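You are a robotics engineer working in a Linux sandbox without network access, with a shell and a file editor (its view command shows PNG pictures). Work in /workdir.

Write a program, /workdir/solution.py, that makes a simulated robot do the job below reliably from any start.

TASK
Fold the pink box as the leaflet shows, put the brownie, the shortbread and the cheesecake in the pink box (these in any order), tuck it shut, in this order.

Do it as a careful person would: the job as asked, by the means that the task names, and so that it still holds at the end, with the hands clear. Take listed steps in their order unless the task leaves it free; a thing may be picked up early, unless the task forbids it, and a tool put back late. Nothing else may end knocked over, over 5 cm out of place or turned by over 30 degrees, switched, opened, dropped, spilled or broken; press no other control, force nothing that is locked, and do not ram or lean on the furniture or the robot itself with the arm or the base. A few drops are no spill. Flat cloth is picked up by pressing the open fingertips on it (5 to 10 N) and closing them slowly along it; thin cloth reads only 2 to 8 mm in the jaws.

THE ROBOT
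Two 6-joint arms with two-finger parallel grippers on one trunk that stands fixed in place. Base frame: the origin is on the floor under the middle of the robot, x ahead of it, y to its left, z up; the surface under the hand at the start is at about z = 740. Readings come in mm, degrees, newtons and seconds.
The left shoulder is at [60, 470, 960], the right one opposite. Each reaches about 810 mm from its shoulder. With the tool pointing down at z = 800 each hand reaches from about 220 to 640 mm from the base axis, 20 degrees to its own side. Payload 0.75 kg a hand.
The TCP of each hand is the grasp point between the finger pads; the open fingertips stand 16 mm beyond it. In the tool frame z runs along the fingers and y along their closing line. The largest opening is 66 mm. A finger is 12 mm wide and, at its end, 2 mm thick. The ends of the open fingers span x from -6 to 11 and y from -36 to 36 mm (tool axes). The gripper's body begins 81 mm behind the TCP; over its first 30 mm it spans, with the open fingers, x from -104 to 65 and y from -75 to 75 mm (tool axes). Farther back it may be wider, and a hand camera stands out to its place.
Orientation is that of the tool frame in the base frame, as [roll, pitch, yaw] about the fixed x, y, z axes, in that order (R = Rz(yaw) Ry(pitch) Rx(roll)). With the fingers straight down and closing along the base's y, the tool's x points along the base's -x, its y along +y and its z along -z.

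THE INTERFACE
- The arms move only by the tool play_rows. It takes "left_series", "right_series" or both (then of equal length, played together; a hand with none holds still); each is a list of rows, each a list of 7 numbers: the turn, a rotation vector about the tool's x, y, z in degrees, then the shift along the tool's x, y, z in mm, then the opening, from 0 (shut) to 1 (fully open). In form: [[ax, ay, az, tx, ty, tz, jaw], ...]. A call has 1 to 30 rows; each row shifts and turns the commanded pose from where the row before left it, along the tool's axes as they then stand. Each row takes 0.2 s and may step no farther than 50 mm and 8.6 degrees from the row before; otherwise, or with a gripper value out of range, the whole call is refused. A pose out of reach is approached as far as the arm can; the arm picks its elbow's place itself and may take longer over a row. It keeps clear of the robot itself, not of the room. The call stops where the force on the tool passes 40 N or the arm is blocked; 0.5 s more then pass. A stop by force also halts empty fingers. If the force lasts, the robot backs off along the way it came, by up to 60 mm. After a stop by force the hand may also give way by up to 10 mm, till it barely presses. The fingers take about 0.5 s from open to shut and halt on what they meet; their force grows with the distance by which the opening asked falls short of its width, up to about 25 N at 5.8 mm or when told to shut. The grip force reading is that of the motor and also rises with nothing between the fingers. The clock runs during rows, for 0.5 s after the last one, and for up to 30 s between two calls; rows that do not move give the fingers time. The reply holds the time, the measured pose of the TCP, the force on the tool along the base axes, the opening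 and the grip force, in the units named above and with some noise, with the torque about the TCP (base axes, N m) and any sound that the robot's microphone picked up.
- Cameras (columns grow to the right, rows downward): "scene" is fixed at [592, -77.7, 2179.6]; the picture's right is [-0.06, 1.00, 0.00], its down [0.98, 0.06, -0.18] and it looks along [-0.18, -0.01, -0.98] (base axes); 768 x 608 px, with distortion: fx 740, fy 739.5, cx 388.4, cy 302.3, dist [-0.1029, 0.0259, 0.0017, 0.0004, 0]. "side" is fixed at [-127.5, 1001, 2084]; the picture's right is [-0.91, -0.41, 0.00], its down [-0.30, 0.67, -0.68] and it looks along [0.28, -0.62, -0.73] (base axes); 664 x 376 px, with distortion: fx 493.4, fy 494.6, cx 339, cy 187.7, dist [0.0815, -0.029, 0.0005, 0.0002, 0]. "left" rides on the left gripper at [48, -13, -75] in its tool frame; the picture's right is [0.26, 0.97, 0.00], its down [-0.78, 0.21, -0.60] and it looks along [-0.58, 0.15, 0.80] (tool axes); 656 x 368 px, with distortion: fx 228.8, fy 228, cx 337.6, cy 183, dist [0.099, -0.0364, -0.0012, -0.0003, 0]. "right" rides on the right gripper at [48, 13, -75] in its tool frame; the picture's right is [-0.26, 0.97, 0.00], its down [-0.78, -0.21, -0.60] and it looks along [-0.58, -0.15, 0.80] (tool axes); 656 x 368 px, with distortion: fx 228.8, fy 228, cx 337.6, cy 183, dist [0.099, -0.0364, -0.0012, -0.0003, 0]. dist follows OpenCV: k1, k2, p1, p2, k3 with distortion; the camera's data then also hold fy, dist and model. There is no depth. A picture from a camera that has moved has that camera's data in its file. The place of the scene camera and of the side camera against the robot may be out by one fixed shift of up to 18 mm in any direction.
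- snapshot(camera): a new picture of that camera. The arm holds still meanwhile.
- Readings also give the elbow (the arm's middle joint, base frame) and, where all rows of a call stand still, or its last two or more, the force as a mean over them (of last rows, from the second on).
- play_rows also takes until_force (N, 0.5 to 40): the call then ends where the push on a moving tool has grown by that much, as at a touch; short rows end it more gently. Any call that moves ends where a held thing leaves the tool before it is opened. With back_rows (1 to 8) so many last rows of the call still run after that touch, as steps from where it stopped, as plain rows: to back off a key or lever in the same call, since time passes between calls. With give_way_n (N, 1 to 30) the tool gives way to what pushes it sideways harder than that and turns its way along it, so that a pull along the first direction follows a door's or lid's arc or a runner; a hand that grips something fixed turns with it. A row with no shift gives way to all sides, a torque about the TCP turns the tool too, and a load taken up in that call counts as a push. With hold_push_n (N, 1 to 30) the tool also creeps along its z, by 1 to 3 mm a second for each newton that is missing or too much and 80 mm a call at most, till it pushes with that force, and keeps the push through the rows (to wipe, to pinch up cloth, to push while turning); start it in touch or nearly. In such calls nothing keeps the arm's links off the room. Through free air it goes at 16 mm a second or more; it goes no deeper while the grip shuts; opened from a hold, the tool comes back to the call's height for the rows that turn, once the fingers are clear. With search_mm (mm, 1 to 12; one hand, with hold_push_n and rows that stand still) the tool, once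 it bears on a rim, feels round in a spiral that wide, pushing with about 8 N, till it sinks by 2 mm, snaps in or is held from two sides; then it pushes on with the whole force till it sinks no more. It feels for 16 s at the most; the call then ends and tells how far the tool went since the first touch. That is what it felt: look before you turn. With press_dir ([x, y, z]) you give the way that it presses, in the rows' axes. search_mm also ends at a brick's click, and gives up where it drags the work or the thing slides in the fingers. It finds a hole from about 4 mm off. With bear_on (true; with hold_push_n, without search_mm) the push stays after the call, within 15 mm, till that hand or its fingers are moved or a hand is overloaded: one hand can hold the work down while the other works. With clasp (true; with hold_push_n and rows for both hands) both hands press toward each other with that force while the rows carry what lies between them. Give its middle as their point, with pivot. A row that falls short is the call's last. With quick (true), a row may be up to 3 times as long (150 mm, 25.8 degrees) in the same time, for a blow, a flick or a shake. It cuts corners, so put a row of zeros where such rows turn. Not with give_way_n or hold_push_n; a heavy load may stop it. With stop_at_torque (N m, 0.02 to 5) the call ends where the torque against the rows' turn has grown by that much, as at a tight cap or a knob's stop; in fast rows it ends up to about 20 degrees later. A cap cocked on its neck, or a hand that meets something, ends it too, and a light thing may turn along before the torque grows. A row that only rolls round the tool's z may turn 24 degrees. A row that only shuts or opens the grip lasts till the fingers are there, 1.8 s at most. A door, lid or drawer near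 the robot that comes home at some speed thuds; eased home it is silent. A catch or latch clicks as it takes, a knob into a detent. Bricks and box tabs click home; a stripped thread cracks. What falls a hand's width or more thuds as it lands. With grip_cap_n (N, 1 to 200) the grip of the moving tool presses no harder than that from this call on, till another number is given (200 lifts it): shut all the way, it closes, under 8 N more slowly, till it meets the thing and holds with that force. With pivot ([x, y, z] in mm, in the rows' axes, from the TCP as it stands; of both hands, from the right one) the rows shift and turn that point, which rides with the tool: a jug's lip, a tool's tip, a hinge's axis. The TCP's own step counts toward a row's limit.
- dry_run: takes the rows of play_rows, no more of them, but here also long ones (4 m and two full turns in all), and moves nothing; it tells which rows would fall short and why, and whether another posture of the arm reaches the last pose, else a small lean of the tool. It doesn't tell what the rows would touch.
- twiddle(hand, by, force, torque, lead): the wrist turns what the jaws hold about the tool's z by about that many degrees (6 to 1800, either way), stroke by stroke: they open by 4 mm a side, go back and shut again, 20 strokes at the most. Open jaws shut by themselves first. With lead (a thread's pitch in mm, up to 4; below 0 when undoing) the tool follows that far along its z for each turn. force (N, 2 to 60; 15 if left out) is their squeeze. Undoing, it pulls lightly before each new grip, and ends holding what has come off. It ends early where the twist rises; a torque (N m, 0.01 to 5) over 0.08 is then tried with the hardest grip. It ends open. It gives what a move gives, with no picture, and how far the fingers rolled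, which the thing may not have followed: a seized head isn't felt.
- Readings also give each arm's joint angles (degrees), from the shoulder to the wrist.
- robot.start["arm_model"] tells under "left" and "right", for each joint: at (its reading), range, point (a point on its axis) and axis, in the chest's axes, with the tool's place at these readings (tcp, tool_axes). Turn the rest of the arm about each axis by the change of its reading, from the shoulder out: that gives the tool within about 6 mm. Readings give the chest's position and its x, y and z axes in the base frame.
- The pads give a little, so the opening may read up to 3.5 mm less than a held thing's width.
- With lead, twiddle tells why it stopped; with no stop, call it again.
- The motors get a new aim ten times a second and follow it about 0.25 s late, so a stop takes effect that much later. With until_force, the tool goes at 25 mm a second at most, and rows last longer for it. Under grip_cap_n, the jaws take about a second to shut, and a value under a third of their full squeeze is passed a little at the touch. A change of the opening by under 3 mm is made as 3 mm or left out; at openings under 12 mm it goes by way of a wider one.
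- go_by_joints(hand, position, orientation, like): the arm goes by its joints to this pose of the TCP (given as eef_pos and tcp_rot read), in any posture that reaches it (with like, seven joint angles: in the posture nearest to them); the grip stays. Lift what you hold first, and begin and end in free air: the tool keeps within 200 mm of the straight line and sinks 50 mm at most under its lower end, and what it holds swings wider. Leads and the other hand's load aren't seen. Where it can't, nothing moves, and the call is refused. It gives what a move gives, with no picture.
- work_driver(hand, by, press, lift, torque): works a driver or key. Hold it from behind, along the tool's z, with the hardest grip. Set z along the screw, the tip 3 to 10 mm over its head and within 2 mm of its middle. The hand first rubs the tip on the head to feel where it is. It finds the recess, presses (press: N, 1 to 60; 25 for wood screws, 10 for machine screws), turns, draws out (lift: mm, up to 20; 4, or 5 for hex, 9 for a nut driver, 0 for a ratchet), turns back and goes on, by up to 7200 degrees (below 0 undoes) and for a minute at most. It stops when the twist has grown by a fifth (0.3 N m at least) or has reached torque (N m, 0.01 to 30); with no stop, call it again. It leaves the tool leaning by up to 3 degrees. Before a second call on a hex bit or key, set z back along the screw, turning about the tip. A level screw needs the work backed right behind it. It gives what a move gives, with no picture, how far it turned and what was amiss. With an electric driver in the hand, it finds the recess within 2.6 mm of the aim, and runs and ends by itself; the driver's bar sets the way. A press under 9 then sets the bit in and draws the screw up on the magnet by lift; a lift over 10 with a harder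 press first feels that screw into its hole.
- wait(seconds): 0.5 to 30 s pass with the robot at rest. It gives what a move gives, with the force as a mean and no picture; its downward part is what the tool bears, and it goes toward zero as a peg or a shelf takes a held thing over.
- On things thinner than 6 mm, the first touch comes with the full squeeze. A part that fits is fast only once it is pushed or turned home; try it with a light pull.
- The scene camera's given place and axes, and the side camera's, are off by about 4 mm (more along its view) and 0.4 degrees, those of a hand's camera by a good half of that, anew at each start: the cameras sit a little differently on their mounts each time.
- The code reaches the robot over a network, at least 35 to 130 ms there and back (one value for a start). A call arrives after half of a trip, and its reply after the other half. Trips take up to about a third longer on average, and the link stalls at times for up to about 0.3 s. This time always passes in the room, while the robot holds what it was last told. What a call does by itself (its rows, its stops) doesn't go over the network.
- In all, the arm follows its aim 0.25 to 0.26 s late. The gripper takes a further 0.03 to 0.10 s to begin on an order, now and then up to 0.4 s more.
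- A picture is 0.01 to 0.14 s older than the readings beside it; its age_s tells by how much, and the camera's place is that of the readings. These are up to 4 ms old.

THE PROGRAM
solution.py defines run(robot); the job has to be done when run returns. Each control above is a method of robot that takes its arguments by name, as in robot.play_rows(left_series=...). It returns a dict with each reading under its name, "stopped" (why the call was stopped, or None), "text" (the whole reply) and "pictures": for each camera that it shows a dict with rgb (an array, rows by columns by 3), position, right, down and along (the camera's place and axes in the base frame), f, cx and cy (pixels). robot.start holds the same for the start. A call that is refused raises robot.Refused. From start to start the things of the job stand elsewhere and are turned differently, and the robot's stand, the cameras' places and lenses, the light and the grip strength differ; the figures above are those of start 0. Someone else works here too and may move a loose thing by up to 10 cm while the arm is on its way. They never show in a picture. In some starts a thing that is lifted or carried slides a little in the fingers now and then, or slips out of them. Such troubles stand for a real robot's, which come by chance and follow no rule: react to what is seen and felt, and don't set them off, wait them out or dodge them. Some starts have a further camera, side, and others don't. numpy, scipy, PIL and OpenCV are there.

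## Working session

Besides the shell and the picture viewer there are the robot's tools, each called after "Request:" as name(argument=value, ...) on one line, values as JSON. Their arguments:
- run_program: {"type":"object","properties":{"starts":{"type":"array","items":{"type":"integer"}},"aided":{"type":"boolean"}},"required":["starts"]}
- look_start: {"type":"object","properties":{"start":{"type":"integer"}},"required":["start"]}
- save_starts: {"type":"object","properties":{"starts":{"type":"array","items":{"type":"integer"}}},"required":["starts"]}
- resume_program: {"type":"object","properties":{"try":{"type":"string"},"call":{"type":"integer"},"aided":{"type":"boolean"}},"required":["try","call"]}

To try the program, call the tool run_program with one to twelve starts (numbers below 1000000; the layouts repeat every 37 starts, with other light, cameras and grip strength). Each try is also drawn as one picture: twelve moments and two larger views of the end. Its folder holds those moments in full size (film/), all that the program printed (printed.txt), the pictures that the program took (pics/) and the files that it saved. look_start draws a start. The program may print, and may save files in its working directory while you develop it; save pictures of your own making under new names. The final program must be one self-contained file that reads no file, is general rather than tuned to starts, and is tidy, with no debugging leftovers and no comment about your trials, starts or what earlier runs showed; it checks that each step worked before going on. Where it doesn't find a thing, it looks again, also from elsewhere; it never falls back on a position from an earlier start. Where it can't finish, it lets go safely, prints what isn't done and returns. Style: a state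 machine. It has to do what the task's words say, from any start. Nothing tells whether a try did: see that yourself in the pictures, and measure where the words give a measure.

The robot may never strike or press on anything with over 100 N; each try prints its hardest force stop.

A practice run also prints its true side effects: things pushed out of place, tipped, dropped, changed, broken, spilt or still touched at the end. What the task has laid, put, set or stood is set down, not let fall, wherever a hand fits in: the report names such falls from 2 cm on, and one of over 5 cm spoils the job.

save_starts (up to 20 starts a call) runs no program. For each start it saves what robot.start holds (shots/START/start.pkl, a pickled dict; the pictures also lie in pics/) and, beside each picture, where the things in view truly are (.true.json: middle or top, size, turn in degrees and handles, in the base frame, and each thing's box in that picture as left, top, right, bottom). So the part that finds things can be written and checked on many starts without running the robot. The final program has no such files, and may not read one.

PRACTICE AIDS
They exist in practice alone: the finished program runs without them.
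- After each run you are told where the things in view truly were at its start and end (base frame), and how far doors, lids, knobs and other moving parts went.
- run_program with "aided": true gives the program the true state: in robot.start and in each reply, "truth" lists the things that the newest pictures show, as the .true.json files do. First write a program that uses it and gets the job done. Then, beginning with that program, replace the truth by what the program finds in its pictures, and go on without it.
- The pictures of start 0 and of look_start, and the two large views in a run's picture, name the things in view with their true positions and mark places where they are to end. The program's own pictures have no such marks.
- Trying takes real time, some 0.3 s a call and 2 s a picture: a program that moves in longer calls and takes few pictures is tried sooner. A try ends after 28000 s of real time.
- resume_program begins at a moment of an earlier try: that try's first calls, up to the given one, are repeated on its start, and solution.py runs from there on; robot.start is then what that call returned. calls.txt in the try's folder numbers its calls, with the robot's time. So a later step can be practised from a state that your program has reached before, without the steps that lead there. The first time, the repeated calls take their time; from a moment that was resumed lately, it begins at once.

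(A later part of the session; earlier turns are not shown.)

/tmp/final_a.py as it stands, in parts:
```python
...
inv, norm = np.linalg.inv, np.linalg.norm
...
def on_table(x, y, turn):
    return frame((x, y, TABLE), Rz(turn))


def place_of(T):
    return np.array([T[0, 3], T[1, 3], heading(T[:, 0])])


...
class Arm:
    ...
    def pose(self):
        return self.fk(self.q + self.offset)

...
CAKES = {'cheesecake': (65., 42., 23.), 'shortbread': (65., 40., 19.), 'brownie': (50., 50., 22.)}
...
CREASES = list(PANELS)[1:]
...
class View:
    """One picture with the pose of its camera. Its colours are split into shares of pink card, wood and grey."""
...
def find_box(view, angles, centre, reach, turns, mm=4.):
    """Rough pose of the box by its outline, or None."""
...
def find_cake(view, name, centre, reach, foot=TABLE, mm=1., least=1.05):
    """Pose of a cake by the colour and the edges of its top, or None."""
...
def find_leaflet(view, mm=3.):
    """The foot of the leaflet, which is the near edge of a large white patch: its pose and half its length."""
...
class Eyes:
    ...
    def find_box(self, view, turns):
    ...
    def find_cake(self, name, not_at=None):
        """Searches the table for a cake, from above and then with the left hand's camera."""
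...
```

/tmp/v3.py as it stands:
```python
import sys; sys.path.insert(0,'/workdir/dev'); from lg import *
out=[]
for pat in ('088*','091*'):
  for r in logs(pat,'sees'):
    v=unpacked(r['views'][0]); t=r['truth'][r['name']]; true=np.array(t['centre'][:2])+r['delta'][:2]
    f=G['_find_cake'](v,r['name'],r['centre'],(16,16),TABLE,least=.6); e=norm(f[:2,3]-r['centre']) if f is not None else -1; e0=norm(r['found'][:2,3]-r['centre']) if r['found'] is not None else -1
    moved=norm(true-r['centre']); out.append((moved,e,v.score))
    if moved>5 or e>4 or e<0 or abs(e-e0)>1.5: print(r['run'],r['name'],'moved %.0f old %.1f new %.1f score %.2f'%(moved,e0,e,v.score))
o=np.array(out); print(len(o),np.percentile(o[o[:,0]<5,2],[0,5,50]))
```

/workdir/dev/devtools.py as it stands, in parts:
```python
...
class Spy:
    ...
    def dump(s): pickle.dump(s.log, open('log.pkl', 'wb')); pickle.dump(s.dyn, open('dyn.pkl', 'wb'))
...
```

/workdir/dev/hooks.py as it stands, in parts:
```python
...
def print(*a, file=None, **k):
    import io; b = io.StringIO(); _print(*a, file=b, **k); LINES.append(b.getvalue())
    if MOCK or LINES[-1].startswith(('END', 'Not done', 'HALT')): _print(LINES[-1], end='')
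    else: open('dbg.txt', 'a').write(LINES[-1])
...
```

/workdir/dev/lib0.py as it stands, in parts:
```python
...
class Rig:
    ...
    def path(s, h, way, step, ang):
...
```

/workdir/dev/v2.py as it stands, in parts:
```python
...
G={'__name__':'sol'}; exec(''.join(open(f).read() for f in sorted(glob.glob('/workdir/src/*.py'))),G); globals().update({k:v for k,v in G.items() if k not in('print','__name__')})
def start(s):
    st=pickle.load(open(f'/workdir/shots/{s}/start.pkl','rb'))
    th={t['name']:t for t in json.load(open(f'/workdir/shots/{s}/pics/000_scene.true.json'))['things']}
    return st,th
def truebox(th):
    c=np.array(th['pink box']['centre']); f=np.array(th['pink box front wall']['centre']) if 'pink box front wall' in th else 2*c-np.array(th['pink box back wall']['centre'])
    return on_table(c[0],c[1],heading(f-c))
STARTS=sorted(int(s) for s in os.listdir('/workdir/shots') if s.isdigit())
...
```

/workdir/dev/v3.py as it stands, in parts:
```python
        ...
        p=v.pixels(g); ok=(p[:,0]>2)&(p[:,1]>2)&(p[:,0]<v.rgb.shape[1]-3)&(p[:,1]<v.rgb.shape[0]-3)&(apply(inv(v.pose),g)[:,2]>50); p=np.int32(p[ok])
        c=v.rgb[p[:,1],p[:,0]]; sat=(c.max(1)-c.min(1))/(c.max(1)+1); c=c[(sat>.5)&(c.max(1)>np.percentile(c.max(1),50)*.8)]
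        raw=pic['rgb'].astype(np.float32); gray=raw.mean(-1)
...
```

```bash
cd /workdir; sed -i 's/^        c=v.rgb\[p\[:,1\],p\[:,0\]\]; sat/        if len(p)<100: print("few",s,cam); continue\n        c=v.rgb[p[:,1],p[:,0]]; sat/' dev/v3.py; python dev/v3.py 2>&1 | tail -45
```

```text
few 126 left
few 533 left
few 569 left
scene 197
  r      lo [(596, 103.4), (513, 104.13), (134, 104.39), (515, 107.16)] med 130.91 hi [(6, 172.77), (15, 173.1), (8, 174.85), (135, 176.09), (239, 207.07)]
  r/g    lo [(525, 1.54), (125, 1.55), (24, 1.57), (114, 1.57)] med 1.70 hi [(102, 1.83), (500, 1.83), (603, 1.84), (610, 1.84), (585, 1.86)]
  b/g    lo [(576, 0.32), (33, 0.34), (554, 0.34), (536, 0.35)] med 0.41 hi [(506, 0.52), (512, 0.52), (0, 0.53), (125, 0.56), (12, 0.57)]
  clip   lo [(0, 0.0), (1, 0.0), (4, 0.0), (11, 0.0)] med 0.00 hi [(573, 0.08), (531, 0.08), (8, 0.09), (135, 0.11), (239, 0.25)]
  noise  lo [(32, 0.28), (559, 0.28), (104, 0.29), (0, 0.29)] med 0.59 hi [(586, 1.05), (540, 1.08), (591, 1.11), (502, 1.14), (108, 1.14)]
  sharp  lo [(112, 2.47), (593, 2.55), (510, 2.63), (545, 2.71)] med 3.11 hi [(563, 3.58), (526, 3.61), (108, 3.62), (514, 3.73), (137, 3.74)]
  mean   lo [(595, 73.07), (513, 75.08), (517, 75.2), (596, 76.17)] med 89.94 hi [(6, 117.11), (8, 118.38), (135, 118.85), (15, 120.17), (239, 139.07)]
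side 197
  r      lo [(130, 88.02), (591, 90.69), (10, 95.0), (504, 96.42)] med 124.14 hi [(27, 163.29), (566, 163.8), (512, 169.37), (607, 174.91), (546, 175.51)]
  r/g    lo [(128, 1.48), (125, 1.49), (607, 1.51), (32, 1.53)] med 1.71 hi [(602, 1.86), (519, 1.86), (111, 1.86), (545, 1.93), (546, 2.01)]
  b/g    lo [(516, 0.3), (517, 0.3), (591, 0.31), (130, 0.31)] med 0.39 hi [(25, 0.58), (594, 0.58), (32, 0.61), (607, 0.62), (128, 0.64)]
  clip   lo [(1, 0.0), (3, 0.0), (5, 0.0), (4, 0.0)] med 0.00 hi [(136, 0.02), (588, 0.05), (512, 0.05), (607, 0.06), (546, 0.12)]
  noise  lo [(115, 0.26), (506, 0.3), (15, 0.3), (31, 0.31)] med 0.63 hi [(560, 1.11), (1, 1.13), (138, 1.13), (124, 1.15), (136, 1.24)]
  sharp  lo [(104, 2.48), (573, 2.55), (553, 2.57), (545, 2.59)] med 3.08 hi [(597, 3.53), (7, 3.55), (540, 3.58), (589, 3.63), (599, 3.75)]
  mean   lo [(591, 57.11), (121, 61.37), (10, 62.14), (111, 65.38)] med 87.09 hi [(588, 113.99), (615, 114.46), (575, 116.78), (0, 118.73), (607, 121.38)]
left 194
  r      lo [(2, 93.0), (599, 98.33), (511, 99.54), (504, 102.0)] med 134.80 hi [(546, 170.19), (532, 171.94), (561, 175.15), (8, 176.68), (31, 240.3)]
  r/g    lo [(125, 1.52), (122, 1.56), (101, 1.56), (558, 1.58)] med 1.71 hi [(100, 1.84), (556, 1.85), (134, 1.86), (615, 1.86), (5, 1.86)]
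  b/g    lo [(554, 0.32), (33, 0.33), (576, 0.34), (528, 0.34)] med 0.39 hi [(538, 0.44), (122, 0.45), (605, 0.46), (558, 0.47), (125, 0.47)]
  clip   lo [(3, 0.0), (2, 0.0), (7, 0.0), (4, 0.0)] med 0.00 hi [(532, 0.08), (107, 0.09), (546, 0.12), (8, 0.15), (31, 0.41)]
  noise  lo [(107, 0.2), (104, 0.22), (509, 0.22), (239, 0.23)] med 0.48 hi [(532, 1.02), (600, 1.03), (516, 1.05), (123, 1.06), (505, 1.06)]
  sharp  lo [(546, 1.95), (571, 1.97), (9, 2.01), (4, 2.02)] med 2.46 hi [(532, 3.02), (599, 3.04), (560, 3.04), (594, 3.05), (525, 3.06)]
  mean   lo [(2, 60.57), (599, 64.59), (542, 65.08), (511, 66.92)] med 85.15 hi [(607, 107.0), (604, 107.65), (8, 111.77), (546, 117.36), (31, 144.43)]
right 197
  r      lo [(106, 90.73), (124, 94.78), (129, 98.4), (515, 100.38)] med 125.93 hi [(572, 166.69), (531, 167.05), (101, 167.94), (0, 170.58), (510, 180.17)]
  r/g    lo [(12, 1.51), (579, 1.59), (538, 1.6), (125, 1.6)] med 1.72 hi [(552, 1.86), (3, 1.87), (35, 1.89), (569, 2.13), (519, 2.67)]
  b/g    lo [(519, 0.25), (552, 0.3), (108, 0.32), (3, 0.33)] med 0.38 hi [(133, 0.44), (0, 0.44), (103, 0.45), (12, 0.45), (104, 0.45)]
  clip   lo [(3, 0.0), (4, 0.0), (5, 0.0), (14, 0.0)] med 0.00 hi [(575, 0.1), (519, 0.11), (572, 0.12), (510, 0.18), (0, 0.22)]
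  noise  lo [(17, 0.21), (585, 0.23), (514, 0.24), (560, 0.24)] med 0.50 hi [(509, 1.02), (539, 1.03), (112, 1.04), (521, 1.04), (595, 1.09)]
  sharp  lo [(618, 2.08), (26, 2.1), (102, 2.15), (527, 2.15)] med 2.65 hi [(129, 3.21), (569, 3.24), (595, 3.26), (599, 3.3), (128, 3.31)]
  mean   lo [(590, 69.42), (582, 71.43), (124, 71.69), (524, 72.94)] med 90.84 hi [(115, 119.11), (560, 120.75), (572, 122.39), (510, 125.16), (0, 134.16)]
```

```bash
cd /workdir; python - <<'E'
import sys; sys.path.insert(0,'dev')
from v2 import *
P=[start(s)[0]['pictures'] for s in STARTS]
for name,cams,w,h,cols in (('a',('left',),110,62,16),('b',('right',),110,62,16),('c',('scene',),90,71,20)):
    ims=[cv2.resize(p[c]['rgb'][...,::-1],(w,h),interpolation=cv2.INTER_AREA) for p in P for c in cams]
    ims+= [ims[0]*0]*(-len(ims)%cols)
    cv2.imwrite(f'/tmp/{name}.png',np.vstack([np.hstack(ims[i:i+cols]) for i in range(0,len(ims),cols)]))
cv2.imwrite('/tmp/ab.png',np.vstack([cv2.imread('/tmp/a.png'),cv2.imread('/tmp/b.png')]))
E
```

```text
(no output)
```

View /tmp/ab.png

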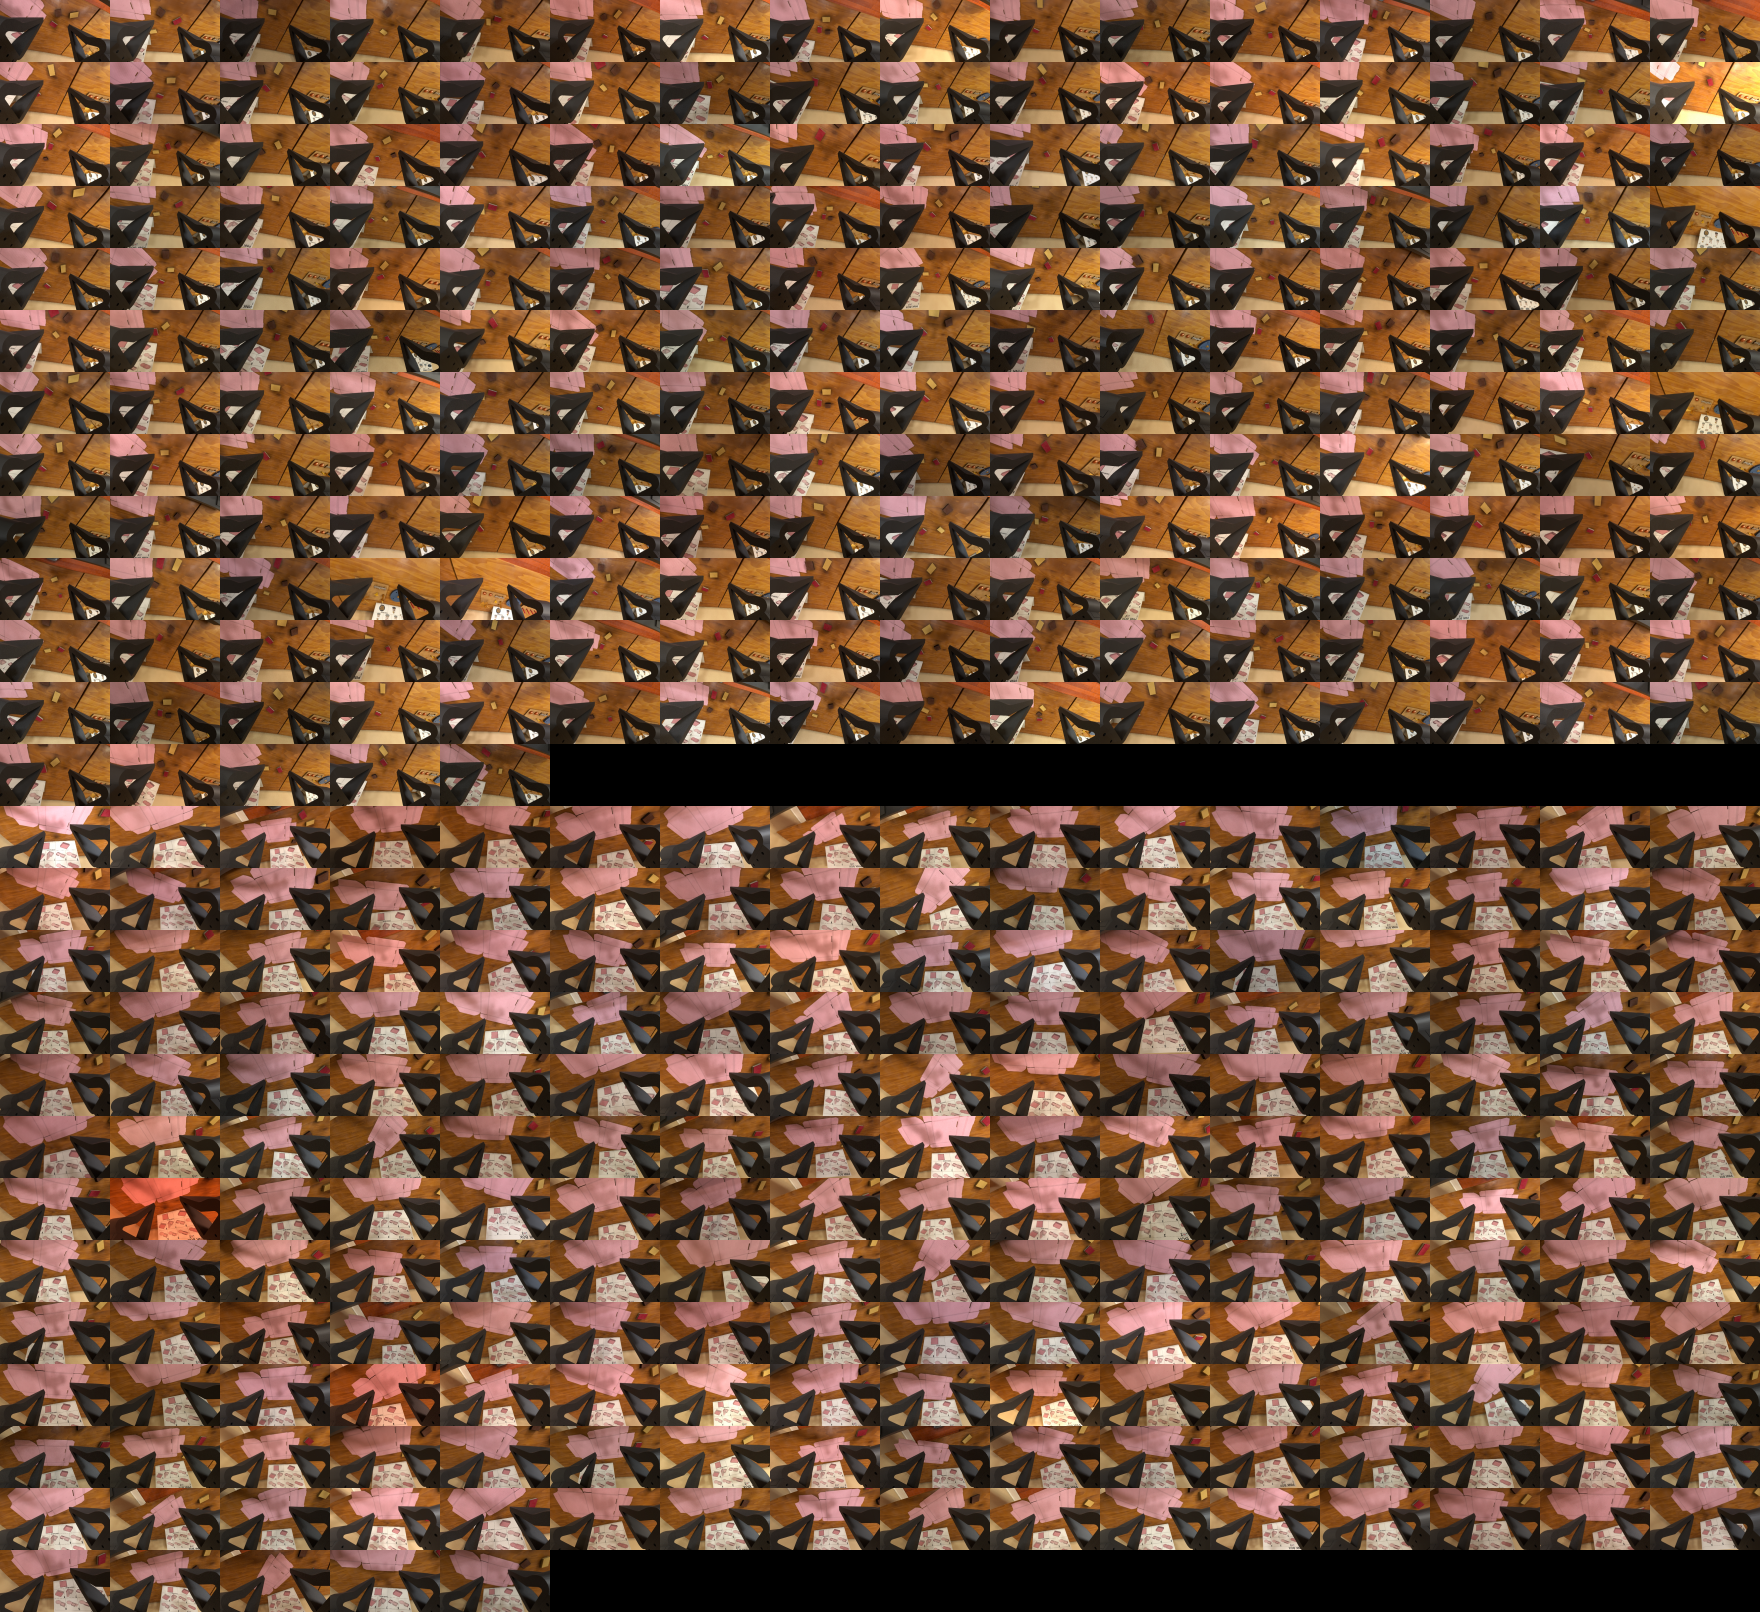

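View /tmp/c.png

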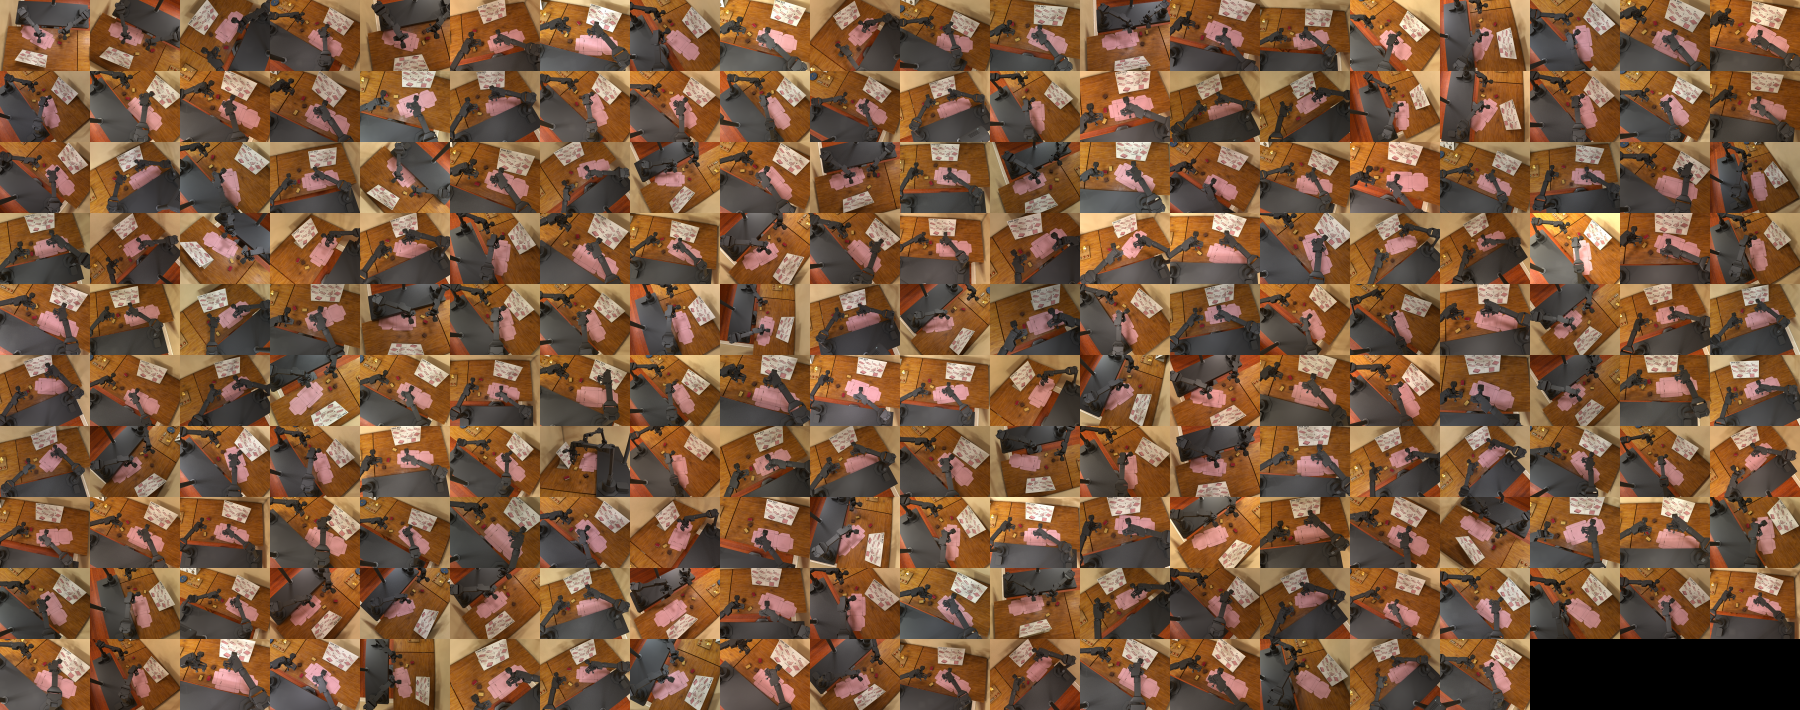

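```bash
cd /workdir; cat > dev/v4.py <<'E'
import sys; sys.path.insert(0,'/workdir/dev')
from v2 import *
from multiprocessing import Pool
cv2.setNumThreads(1)
def one(s,cam='scene'):
    st,th=start(s); box=truebox(th); v=View(st['pictures'][cam])
    sc=[]; bm=G['best_match']
    def spy(*a):
        r=bm(*a); sc.append(r); return r
    G['best_match']=spy
    find_box(v,dict.fromkeys(CREASES,0.),np.array([400.,-150]),(300,400),np.arange(0,360,4.),6.)
    e=place_of(inv(box)@on_table(*sc[-1][1:])); out=dict(s=s,pos=v.pose[:3,3].round(),score=sc[-1][0],err=(norm(e[:2]),e[2]))
    for n in CAKES:
        find_cake(v,n,np.array([470.,100]),(260,380),mm=3.)
        out[n]=(sc[-1][0],norm(np.array(sc[-1][1:3])-th[n]['centre'][:2]) if n in th else np.nan)
    G['best_match']=bm
    lf=find_leaflet(v); out['leaf']=lf and (*place_of(lf[0]).round(),round(lf[1])); out['names']=[n for n in th if 'pink' not in n]
    out['tl']=[t for n,t in th.items() if 'leaflet' in n]
    return out
if __name__=='__main__':
    R=Pool(2).map(one,STARTS); pickle.dump(R,open(sys.argv[1],'wb'))
    print('box score',np.percentile([r['score'] for r in R],[0,5,25,50,100]).round(2))
    for r in R:
        bad=[('box %.2f err %.0f %.0f'%(r['score'],*r['err']))]*int(r['score']<.55 or r['err'][0]>25 or abs(r['err'][1])>6)
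        bad+=['%s %.2f err %.0f'%(n,*r[n]) for n in CAKES if not(r[n][0]>1.05 and r[n][1]<25)]
        bad+=['no leaflet']*(r['leaf'] is None)
        if bad: print(r['s'],r['pos'],bad)
E
time python dev/v4.py /tmp/v4a.pkl
```

```text
box score [0.32 0.62 0.68 0.75 0.97]
2 [ 320.  233. 1711.] ['shortbread 0.72 err 112']
5 [ 207.   30. 1774.] ['brownie 0.92 err 18']
9 [ 211.  418. 2082.] ['cheesecake 0.91 err 4', 'shortbread 0.80 err 107']
10 [ -42. -374. 2083.] ['shortbread 0.85 err 15']
17 [ 243. -171. 1799.] ['shortbread 0.77 err 281']
24 [ 276. -188. 1797.] ['cheesecake 0.84 err 17']
25 [  59.    3. 1782.] ['cheesecake 0.83 err 87']
30 [-110.  178. 2102.] ['cheesecake 0.75 err 18']
31 [ 224. -292. 1864.] ['brownie 0.76 err 27']
33 [-106.   47. 2087.] ['cheesecake 1.01 err 4', 'shortbread 0.84 err 14']
34 [ 111.  172. 1742.] ['shortbread 0.67 err 212']
100 [ 151. -318. 1737.] ['brownie 0.71 err 6']
103 [ 206. -240. 1882.] ['brownie 1.03 err 25']
107 [ 426.  -11. 2181.] ['cheesecake 0.82 err 160']
108 [ 120. -142. 1775.] ['shortbread 0.78 err 9']
109 [ 308.   10. 1837.] ['brownie 1.00 err 1']
117 [  59. -205. 2100.] ['shortbread 0.76 err 276']
121 [  86. -343. 1757.] ['shortbread 0.78 err 25']
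123 [ 193. -133. 1756.] ['shortbread 1.02 err 5']
128 [ 210. -376. 1756.] ['shortbread 0.80 err 282', 'brownie 0.72 err 230']
132 [ 198. -258. 1786.] ['brownie 0.93 err 34']
135 [ 124.   -5. 1737.] ['brownie 1.04 err 13']
136 [ 123.  -85. 1814.] ['cheesecake 0.84 err 88']
138 [ 148.  110. 1746.] ['cheesecake 0.72 err 140']
139 [ 206.   26. 1814.] ['cheesecake 0.85 err 200']
239 [  26. -433. 2067.] ['box 0.32 err 206 171']
501 [ 276. -452. 1762.] ['shortbread 0.72 err 401']
504 [  81.  306. 2048.] ['cheesecake 0.96 err 26', 'brownie 0.74 err 253']
507 [ 163. -325. 1738.] ['brownie 0.68 err 295']
511 [ -88.  129. 2118.] ['cheesecake 0.72 err 30']
513 [ 222.   44. 1707.] ['shortbread 0.97 err 3']
514 [ 315. -225. 1836.] ['brownie 0.75 err 126']
515 [ 186.   -7. 1792.] ['shortbread 0.77 err 361']
519 [ 427. -177. 1808.] ['cheesecake 0.85 err 237']
521 [ -21.  -95. 2097.] ['shortbread 0.79 err 381']
522 [ 193. -167. 1786.] ['cheesecake 0.95 err 19']
524 [ 204.   54. 1749.] ['shortbread 0.73 err 265', 'brownie 1.02 err 1']
532 [ 121. -184. 2112.] ['brownie 1.07 err 27']
538 [ 264. -200. 1791.] ['brownie 1.01 err 17']
542 [  88.  -47. 2105.] ['cheesecake 0.87 err 19']
545 [ 166. -441. 1744.] ['shortbread 0.93 err 2', 'brownie 1.03 err 8']
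549 [ 132. -341. 2203.] ['brownie 0.75 err 184']
551 [  84.  -58. 1794.] ['cheesecake 0.83 err 156', 'brownie 0.93 err 12']
556 [ 170. -100. 1788.] ['cheesecake 0.84 err 238']
558 [ 226.  -78. 1788.] ['shortbread 1.00 err 24']
561 [ 237.  -78. 1777.] ['brownie 0.81 err 29']
576 [ 130. -142. 1773.] ['brownie 0.85 err 9']
580 [  42.  -77. 1787.] ['cheesecake 0.90 err 6']
592 [ 131. -168. 1820.] ['box 0.54 err 15 -2']
596 [ 130.  -71. 1755.] ['cheesecake 0.81 err 83']
603 [ 226. -456. 1797.] ['brownie 0.92 err 12']
613 [ 188.  -28. 1770.] ['shortbread 0.94 err 276']
616 [ 318. -502. 1748.] ['brownie 0.77 err 324']
617 [  87.  137. 2135.] ['cheesecake 0.68 err 426']
real	1m36.237s
user	3m2.253s
sys	0m4.066s
```

```bash
cd /workdir; cat dev/build.sh; cat dev/hooks.py; cat dev/mall.sh; grep -n "def view" -A14 src/b_arm.py; grep -n "class Rig" -A22 src/b_arm.py
```

```text
#!/bin/bash
# build.sh "RESUME=..;UNTIL=..;SEE=.." extra files
cd /workdir; { cat src/*.py | sed 's/^    return frame((x, y, foot), Rz(turn)) if score/    view.score = score\n&/; s/^        if found > max(50, .6 \* due)/        self.fit, self.astray = fit, astray\n&/'; cat dev/hooks.py; echo "RESUME = UNTIL = None; SEE = 2; VISITS = 99"; echo "$1"; shift; for f in "$@"; do cat dev/$f; done; } > solution.py; python3 -m py_compile solution.py


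# ==== development hooks
import pickle, os, time, sys, gzip, traceback
_print = print; LINES = []
def print(*a, file=None, **k):
    import io; b = io.StringIO(); _print(*a, file=b, **k); LINES.append(b.getvalue())
    if MOCK or LINES[-1].startswith(('END', 'Not done', 'HALT')): _print(LINES[-1], end='')
    else: open('dbg.txt', 'a').write(LINES[-1])
MOCK = False; LASTV = []
np.set_printoptions(precision=1, suppress=True, linewidth=220)
TN = {'far side': 'left side', 'near side': 'right side', 'front': 'front wall', 'rim': 'wall top', 'inner': 'inner wall', 'back': 'back wall', 'lid': 'lid', 'flap': 'lid flap', 'far wing': 'left lid wing', 'near wing': 'right lid wing', 'far front ear': 'left front ear', 'far back ear': 'left back ear', 'near front ear': 'right front ear', 'near back ear': 'right back ear'}
SH = dict(zip(TN, 'FS NS FW RIM IW BW LID FL fw nw ffe fbe nfe nbe'.split()))
class Spy:
    def __init__(s, robot):
        s._r = robot; s.start = robot.start; s.Refused = robot.Refused; s.n = 0; s.truth = {}; s.fresh = {}; s.t = 0; s.log = []; s.dyn = []; s.rig = None; s.note(robot.start)
    def note(s, r):
        s.t = r.get('time_s', s.t)
        if r.get('truth'): s.fresh = {t['name']: t for t in r['truth']}; s.truth.update(s.fresh)
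    def __getattr__(s, name):
        f = getattr(s._r, name)
        def call(**kw):
            r = f(**kw); s.n += 1; s.note(r)
            extra = [l for l in r['text'].split('\n') if l and not l.startswith(('time_s', 'left_', 'right_', 'chest', 'left joints allow', 'right joints allow', 'taken', 'stops so far')) and 'left the tool' not in l]
            if extra: print('   !!', s.n, [e[:140] for e in extra])
            if name == 'snapshot': s.pic = r['pictures'][kw['camera']]
            elif s.rig: s.dyn.append(dict(n=s.n, t=s.t, truth=dict(s.fresh), arms={a.name: dict(goal=a.goal, force=a.aim.point.force, gap=a.aim.point.gap, motors=a.aim.motors, lead=a.aim.lead, bias=a.bias, offset=a.offset, pos=r[a.name+'_eef_pos'], rot=r[a.name+'_tcp_rot'], F=r[a.name+'_force'], w=r[a.name+'_grip_width'], gf=r[a.name+'_gripper_force']) for a in s.rig.arms}))
            return r
        return call
def true_state(T, angles, F=None):
    """T: all that was ever told; F: what the newest pictures show"""
    F = F if F and 'pink box' in F else T
    A = dict(angles); A.update({n: T['pink box '+t]['now'] for n, t in TN.items() if 'pink box '+t in T})
    b = F['pink box']; x0 = np.array([*b['centre'][:2], b['yaw']-90.])
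    if 'pink box back wall' not in F and 'pink box lid' in F and A['back'] > 3:
        p = apply(inv(on_table(*x0)), F['pink box lid']['pivot']); A['back'] = heading([-p[0]-96.6, p[2]-1.5])
    U = unfolded(A); M, P = [np.zeros(3)], [b['centre']]
    for n, t in TN.items():
        if 'pink box '+t in F and 'ear' not in n and 'wing' not in n and (PANELS[n].parent == 'base' or 'pink box '+TN[PANELS[n].parent] in F):
            M.append(apply(U[n], PANELS[n].pivot)); P.append(F['pink box '+t]['pivot'])
    M, P = np.array(M), np.array(P, float)
    x = least_squares(lambda x: np.r_[(apply(on_table(*x), M)-P)[:, :2].ravel(), x[2]-x0[2]], x0).x
    return on_table(*x), A
def show(A): return ' '.join('%s=%.0f' % (SH[n], a) for n, a in A.items() if abs(a) > .9)
def packed(pic): return {**pic, 'rgb': cv2.imencode('.png', pic['rgb'])[1]}
_view = Rig.view
def view(self, arm=None):
    v = _view(self, arm); v.record = dict(n=self.robot.n, pic=packed(self.robot.pic), pose=v.pose, arm=arm and arm.name, q=arm and arm.q); LASTV[:] = [v]; return v
Rig.view = view
_perform = Job.perform
def perform(self, stroke, place, cake=None):
    f = getattr(stroke, 'func', stroke); k = getattr(stroke, 'keywords', {}); spy = self.rig.robot
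    print('  >', spy.n, '%.0fs' % spy.t, f.__name__, *[getattr(getattr(v, 'func', v), '__name__', None) or getattr(v, 'name', None) or (place_of(v).round() if n == 'to' else v) for n, v in k.items() if n not in ('grasp', 'hook')], 'margin %.0f' % self.rehearse(stroke, place, cake).margin)
    _perform(self, stroke, place, cake)
Job.perform = perform
_calibrate = calibrate
def calibrate(arms, sightings, box):
    B = _calibrate(arms, sightings, box); job = JOB[0]; spy = job.rig.robot
    print('  cal', [sum(s[0].arm is a for s in sightings) for a in arms], *[a.offset for a in arms])
    spy.log.append(dict(kind='cal', views=[s[0].record for s in sightings], box0=box, box=B, truth=dict(spy.truth)))
    if spy.truth: job.delta = (B-true_state(spy.truth, job.room.angles, spy.fresh)[0])[:3, 3]; print('  delta', job.delta)
    return B
_look_at_cake = Eyes.look_at_cake
def look_at_cake(self, name, close=True):
    _look_at_cake(self, name, close); spy = self.rig.robot
    if name in spy.truth:
        t = spy.truth[name]; e = place_of(self.room.cakes[name])-[*(t['centre'][:2]+JOB[0].delta[:2]), t['yaw']]; e[2] = wrap(e[2], 90 if name == 'brownie' else 180)
        print('    cake', name, t['centre'], t['tilt'], 'err', e)
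Eyes.look_at_cake = look_at_cake
_find_cake = find_cake
def find_cake(view, name, centre, reach, *a, **k):
    c = _find_cake(view, name, centre, reach, *a, **k); spy = JOB[0].rig.robot
    if max(reach) > 10: spy.log.append(dict(kind='cake' if max(reach) > 50 else 'sees', views=[view.record], name=name, centre=centre, found=c, truth=dict(spy.truth), delta=JOB[0].delta))
    return c
_sees = Performance.sees
def sees(self, arm, name):
    if MOCK: return True
    ok = _sees(self, arm, name); spy = self.rig.robot; t = spy.truth.get(name)
    print('    sees', spy.n, name, ok, '%.2f' % LASTV[0].score, 'true', t and np.array(t['centre'])+JOB[0].delta*(1, 1, 0)-self.place[:3, 3]-CAKES[name][2]/2*Z)
    return ok
_convey = Performance.convey
def convey(self, arm, start, end):
    w = arm.width; _convey(self, arm, start, end); print('    width', w, arm.width)
Performance.convey = convey
Performance.sees = sees
JOB = []
def save(job, name):
    eyes = {k: v for k, v in job.eyes.__dict__.items() if k not in ('rig', 'room', 'table', 'fit', 'astray')}
    pickle.dump(dict(n=job.rig.robot.n, arms=[{**a.__dict__, 'aim': (a.aim.motors, tuple(a.aim.point), a.aim.lead)} for a in job.rig.arms], room=job.room.__dict__, eyes=eyes, table=job.eyes.table and {**job.eyes.table.record, 'pose': job.eyes.table.pose}, clicks=job.rig.clicks, locked=job.locked, state=job.state, visits=job.visits, strokes=job.strokes, delta=job.delta, truth=job.rig.robot.truth), open(name, 'wb'))
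def unpacked(record, arms=()):
    v = View({**record['pic'], 'rgb': cv2.imdecode(record['pic']['rgb'], 1)}, next((a for a in arms if a.name == record['arm']), None)); v.pose = record['pose']; v.q = record['q']; v.record = record; return v
def restore(job, path):
    d = pickle.load(open(path, 'rb')); spy = job.rig.robot; spy.n = d['n']; spy.truth = {**d['truth'], **spy.truth}
    for a, s in zip(job.rig.arms, d['arms']): a.__dict__.update(s); a.aim = Aim(s['aim'][0], Point(*s['aim'][1]), s['aim'][2])
    job.rig.clicks = d.get('clicks', 0); job.locked = d.get('locked', False); job.room.__dict__.update(d['room']); job.eyes.__dict__.update(d['eyes']); job.eyes.table = unpacked(d['table']); job.state, job.visits, job.strokes, job.delta = {'raise the first side wall': 'lay the blank straight'}.get(d['state'], d['state']), d['visits'], d['strokes'], d['delta']
class Halt(BaseException): pass
def run(robot):
    spy = Spy(robot)
    if RESUME: spy.start = {**spy.start, 'pictures': pickle.load(open('/workdir/shots/0/start.pkl', 'rb'))['pictures']}
    job = Job(spy); spy.rig = job.rig; JOB[:] = [job]; job.delta = np.zeros(3); t0 = time.time()
    if RESUME: restore(job, '/workdir/runs/'+RESUME)
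    def hooked(name, f):
        def state():
            if name == UNTIL or job.visits[name] > VISITS: save(job, 'ck_end.pkl'); print('HALT call', spy.n); raise Halt
            job.visits[name] -= 1
            if job.eyes.table: save(job, 'ck_%d.pkl' % spy.n)
            job.visits[name] += 1
            return f()
        return state
    job.states = {n: hooked(n, f) for n, f in job.states.items()}
    try: globals().get('experiment', Job.run)(job)
    except Halt: pass
    except Exception as e: print('END crash', repr(e)[:200], [(f.name, f.lineno) for f in traceback.extract_tb(e.__traceback__)][-4:])
    finally:
        pickle.dump(spy.log, open('log.pkl', 'wb')); pickle.dump(spy.dyn, open('dyn.pkl', 'wb')); print('END', job.state, 'troubles', sum(l.startswith('Trouble') for l in LINES), 'visits', *job.visits.values(), 'calls', spy.n, 'sim %.0f real %.0f cpu %.0f' % (spy.t, time.time()-t0, time.process_time()))
def observe(self, views, name):
    spy = self.rig.robot; job = JOB[0]; room = self.room; rec = dict(kind='look', views=[v.record for v in views], name=name, box0=room.box, angles0=dict(room.angles), expected=dict(room.expected), delta=job.delta, state=job.state); ok = True
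    if spy.truth:
        F = dict(spy.fresh); rec['scene'] = self.rig.view().record; T = dict(spy.truth); F.update(spy.fresh)
        B, A = true_state(T, room.shapes()[0], F); B = frame(job.delta*(1, 1, 0))@B; rec.update(box=B, angles=A, truth=T, fresh=list(F))
    spy.log.append(rec); q = ''
    if SEE:
        ok = _observe(self, views, name); rec.update(box1=room.box, angles1=dict(room.angles)); f, d = map(sum, self.fit.support(self.fit.x)); q = 'q%.2f/%d%s' % (f/max(d, 1), d, '' if ok else ' NOFIT')
    sums = lambda A: {**A, 'inner': A['inner']+A['rim'], 'rim': 0}
    S = A if spy.truth else room.angles; changed = {n: a for n, a in S.items() if abs(a-getattr(job, 'last', {}).get(n, 0)) > 2.5 or n == name}; job.last = dict(S)
    if spy.truth and SEE:
        e = place_of(inv(B)@room.box); bad = show({n: sums(room.angles)[n]-a for n, a in sums(A).items() if abs(sums(room.angles)[n]-a) > 4})
        q = 'ERR %s %s %s' % (e, bad, q) if bad or norm(e[:2]) > 4.5 or abs(e[2]) > 1.2 or not ok else ''
    print('    look', spy.n, name, place_of(B if spy.truth else room.box).round(), ' '.join('%s=%.0f' % (SH[n], a) for n, a in changed.items()), q)
    if spy.truth and SEE < 2: room.box = B; room.angles = {n: a*(abs(a) > 1.5) for n, a in A.items()}; room.expected = {}; return True
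    return ok
_observe = getattr(Eyes, 'observe', None); Eyes.observe = observe
#!/bin/bash
cd /workdir; python3 -u dev/mock2.py ${1:-$(seq 0 2 36)} > /tmp/m0.txt 2>&1 & python3 -u dev/mock2.py ${2:-$(seq 1 2 36)} > /tmp/m1.txt 2>&1; wait
198:    def view(self, arm=None):
199-        """A picture from this arm's hand, or from the scene camera."""
200-        name = arm.name if arm else 'scene'
201-        return View(self.robot.snapshot(camera=name)['pictures'][name], arm)
202-
203-    @staticmethod
204-    def row(A, B):
205-        step = inv(A @ frame(-TIP * Z)) @ B @ frame(-TIP * Z)
206-        return np.r_[rotvec(step[:3, :3]), step[:3, 3]]
207-
208-    def play(self, plans, **options):
209-        """Sends each arm's aims as rows. A call that ends only because a grip changed is taken up again."""
210-        count = max(map(len, plans.values()))
211-        todo = [{arm: plan[min(i, len(plan) - 1)] for arm, plan in plans.items()} for i in range(count)]
212-        while todo:
177:class Rig:
178-    """Moves the arms through true hand poses (base frame) and takes pictures."""
179-
180-    def __init__(self, robot):
181-        self.robot = robot
182-        self.left, self.right = self.arms = Arm('left', robot.start), Arm('right', robot.start)
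183-        self.clicks = 0
184-
185-    def other(self, arm):
186-        return self.left if arm is self.right else self.right
187-
188-    def take(self, reply):
189-        for arm in self.arms:
190-            arm.read(reply)
191-        heard = re.search(r'heard:(.*)', reply['text'])
192-        self.clicks += heard.group(1).count('click') if heard else 0
193-        return reply
194-
195-    def wait(self, seconds):
196-        self.take(self.robot.wait(seconds=seconds))
197-
198-    def view(self, arm=None):
199-        """A picture from this arm's hand, or from the scene camera."""
```

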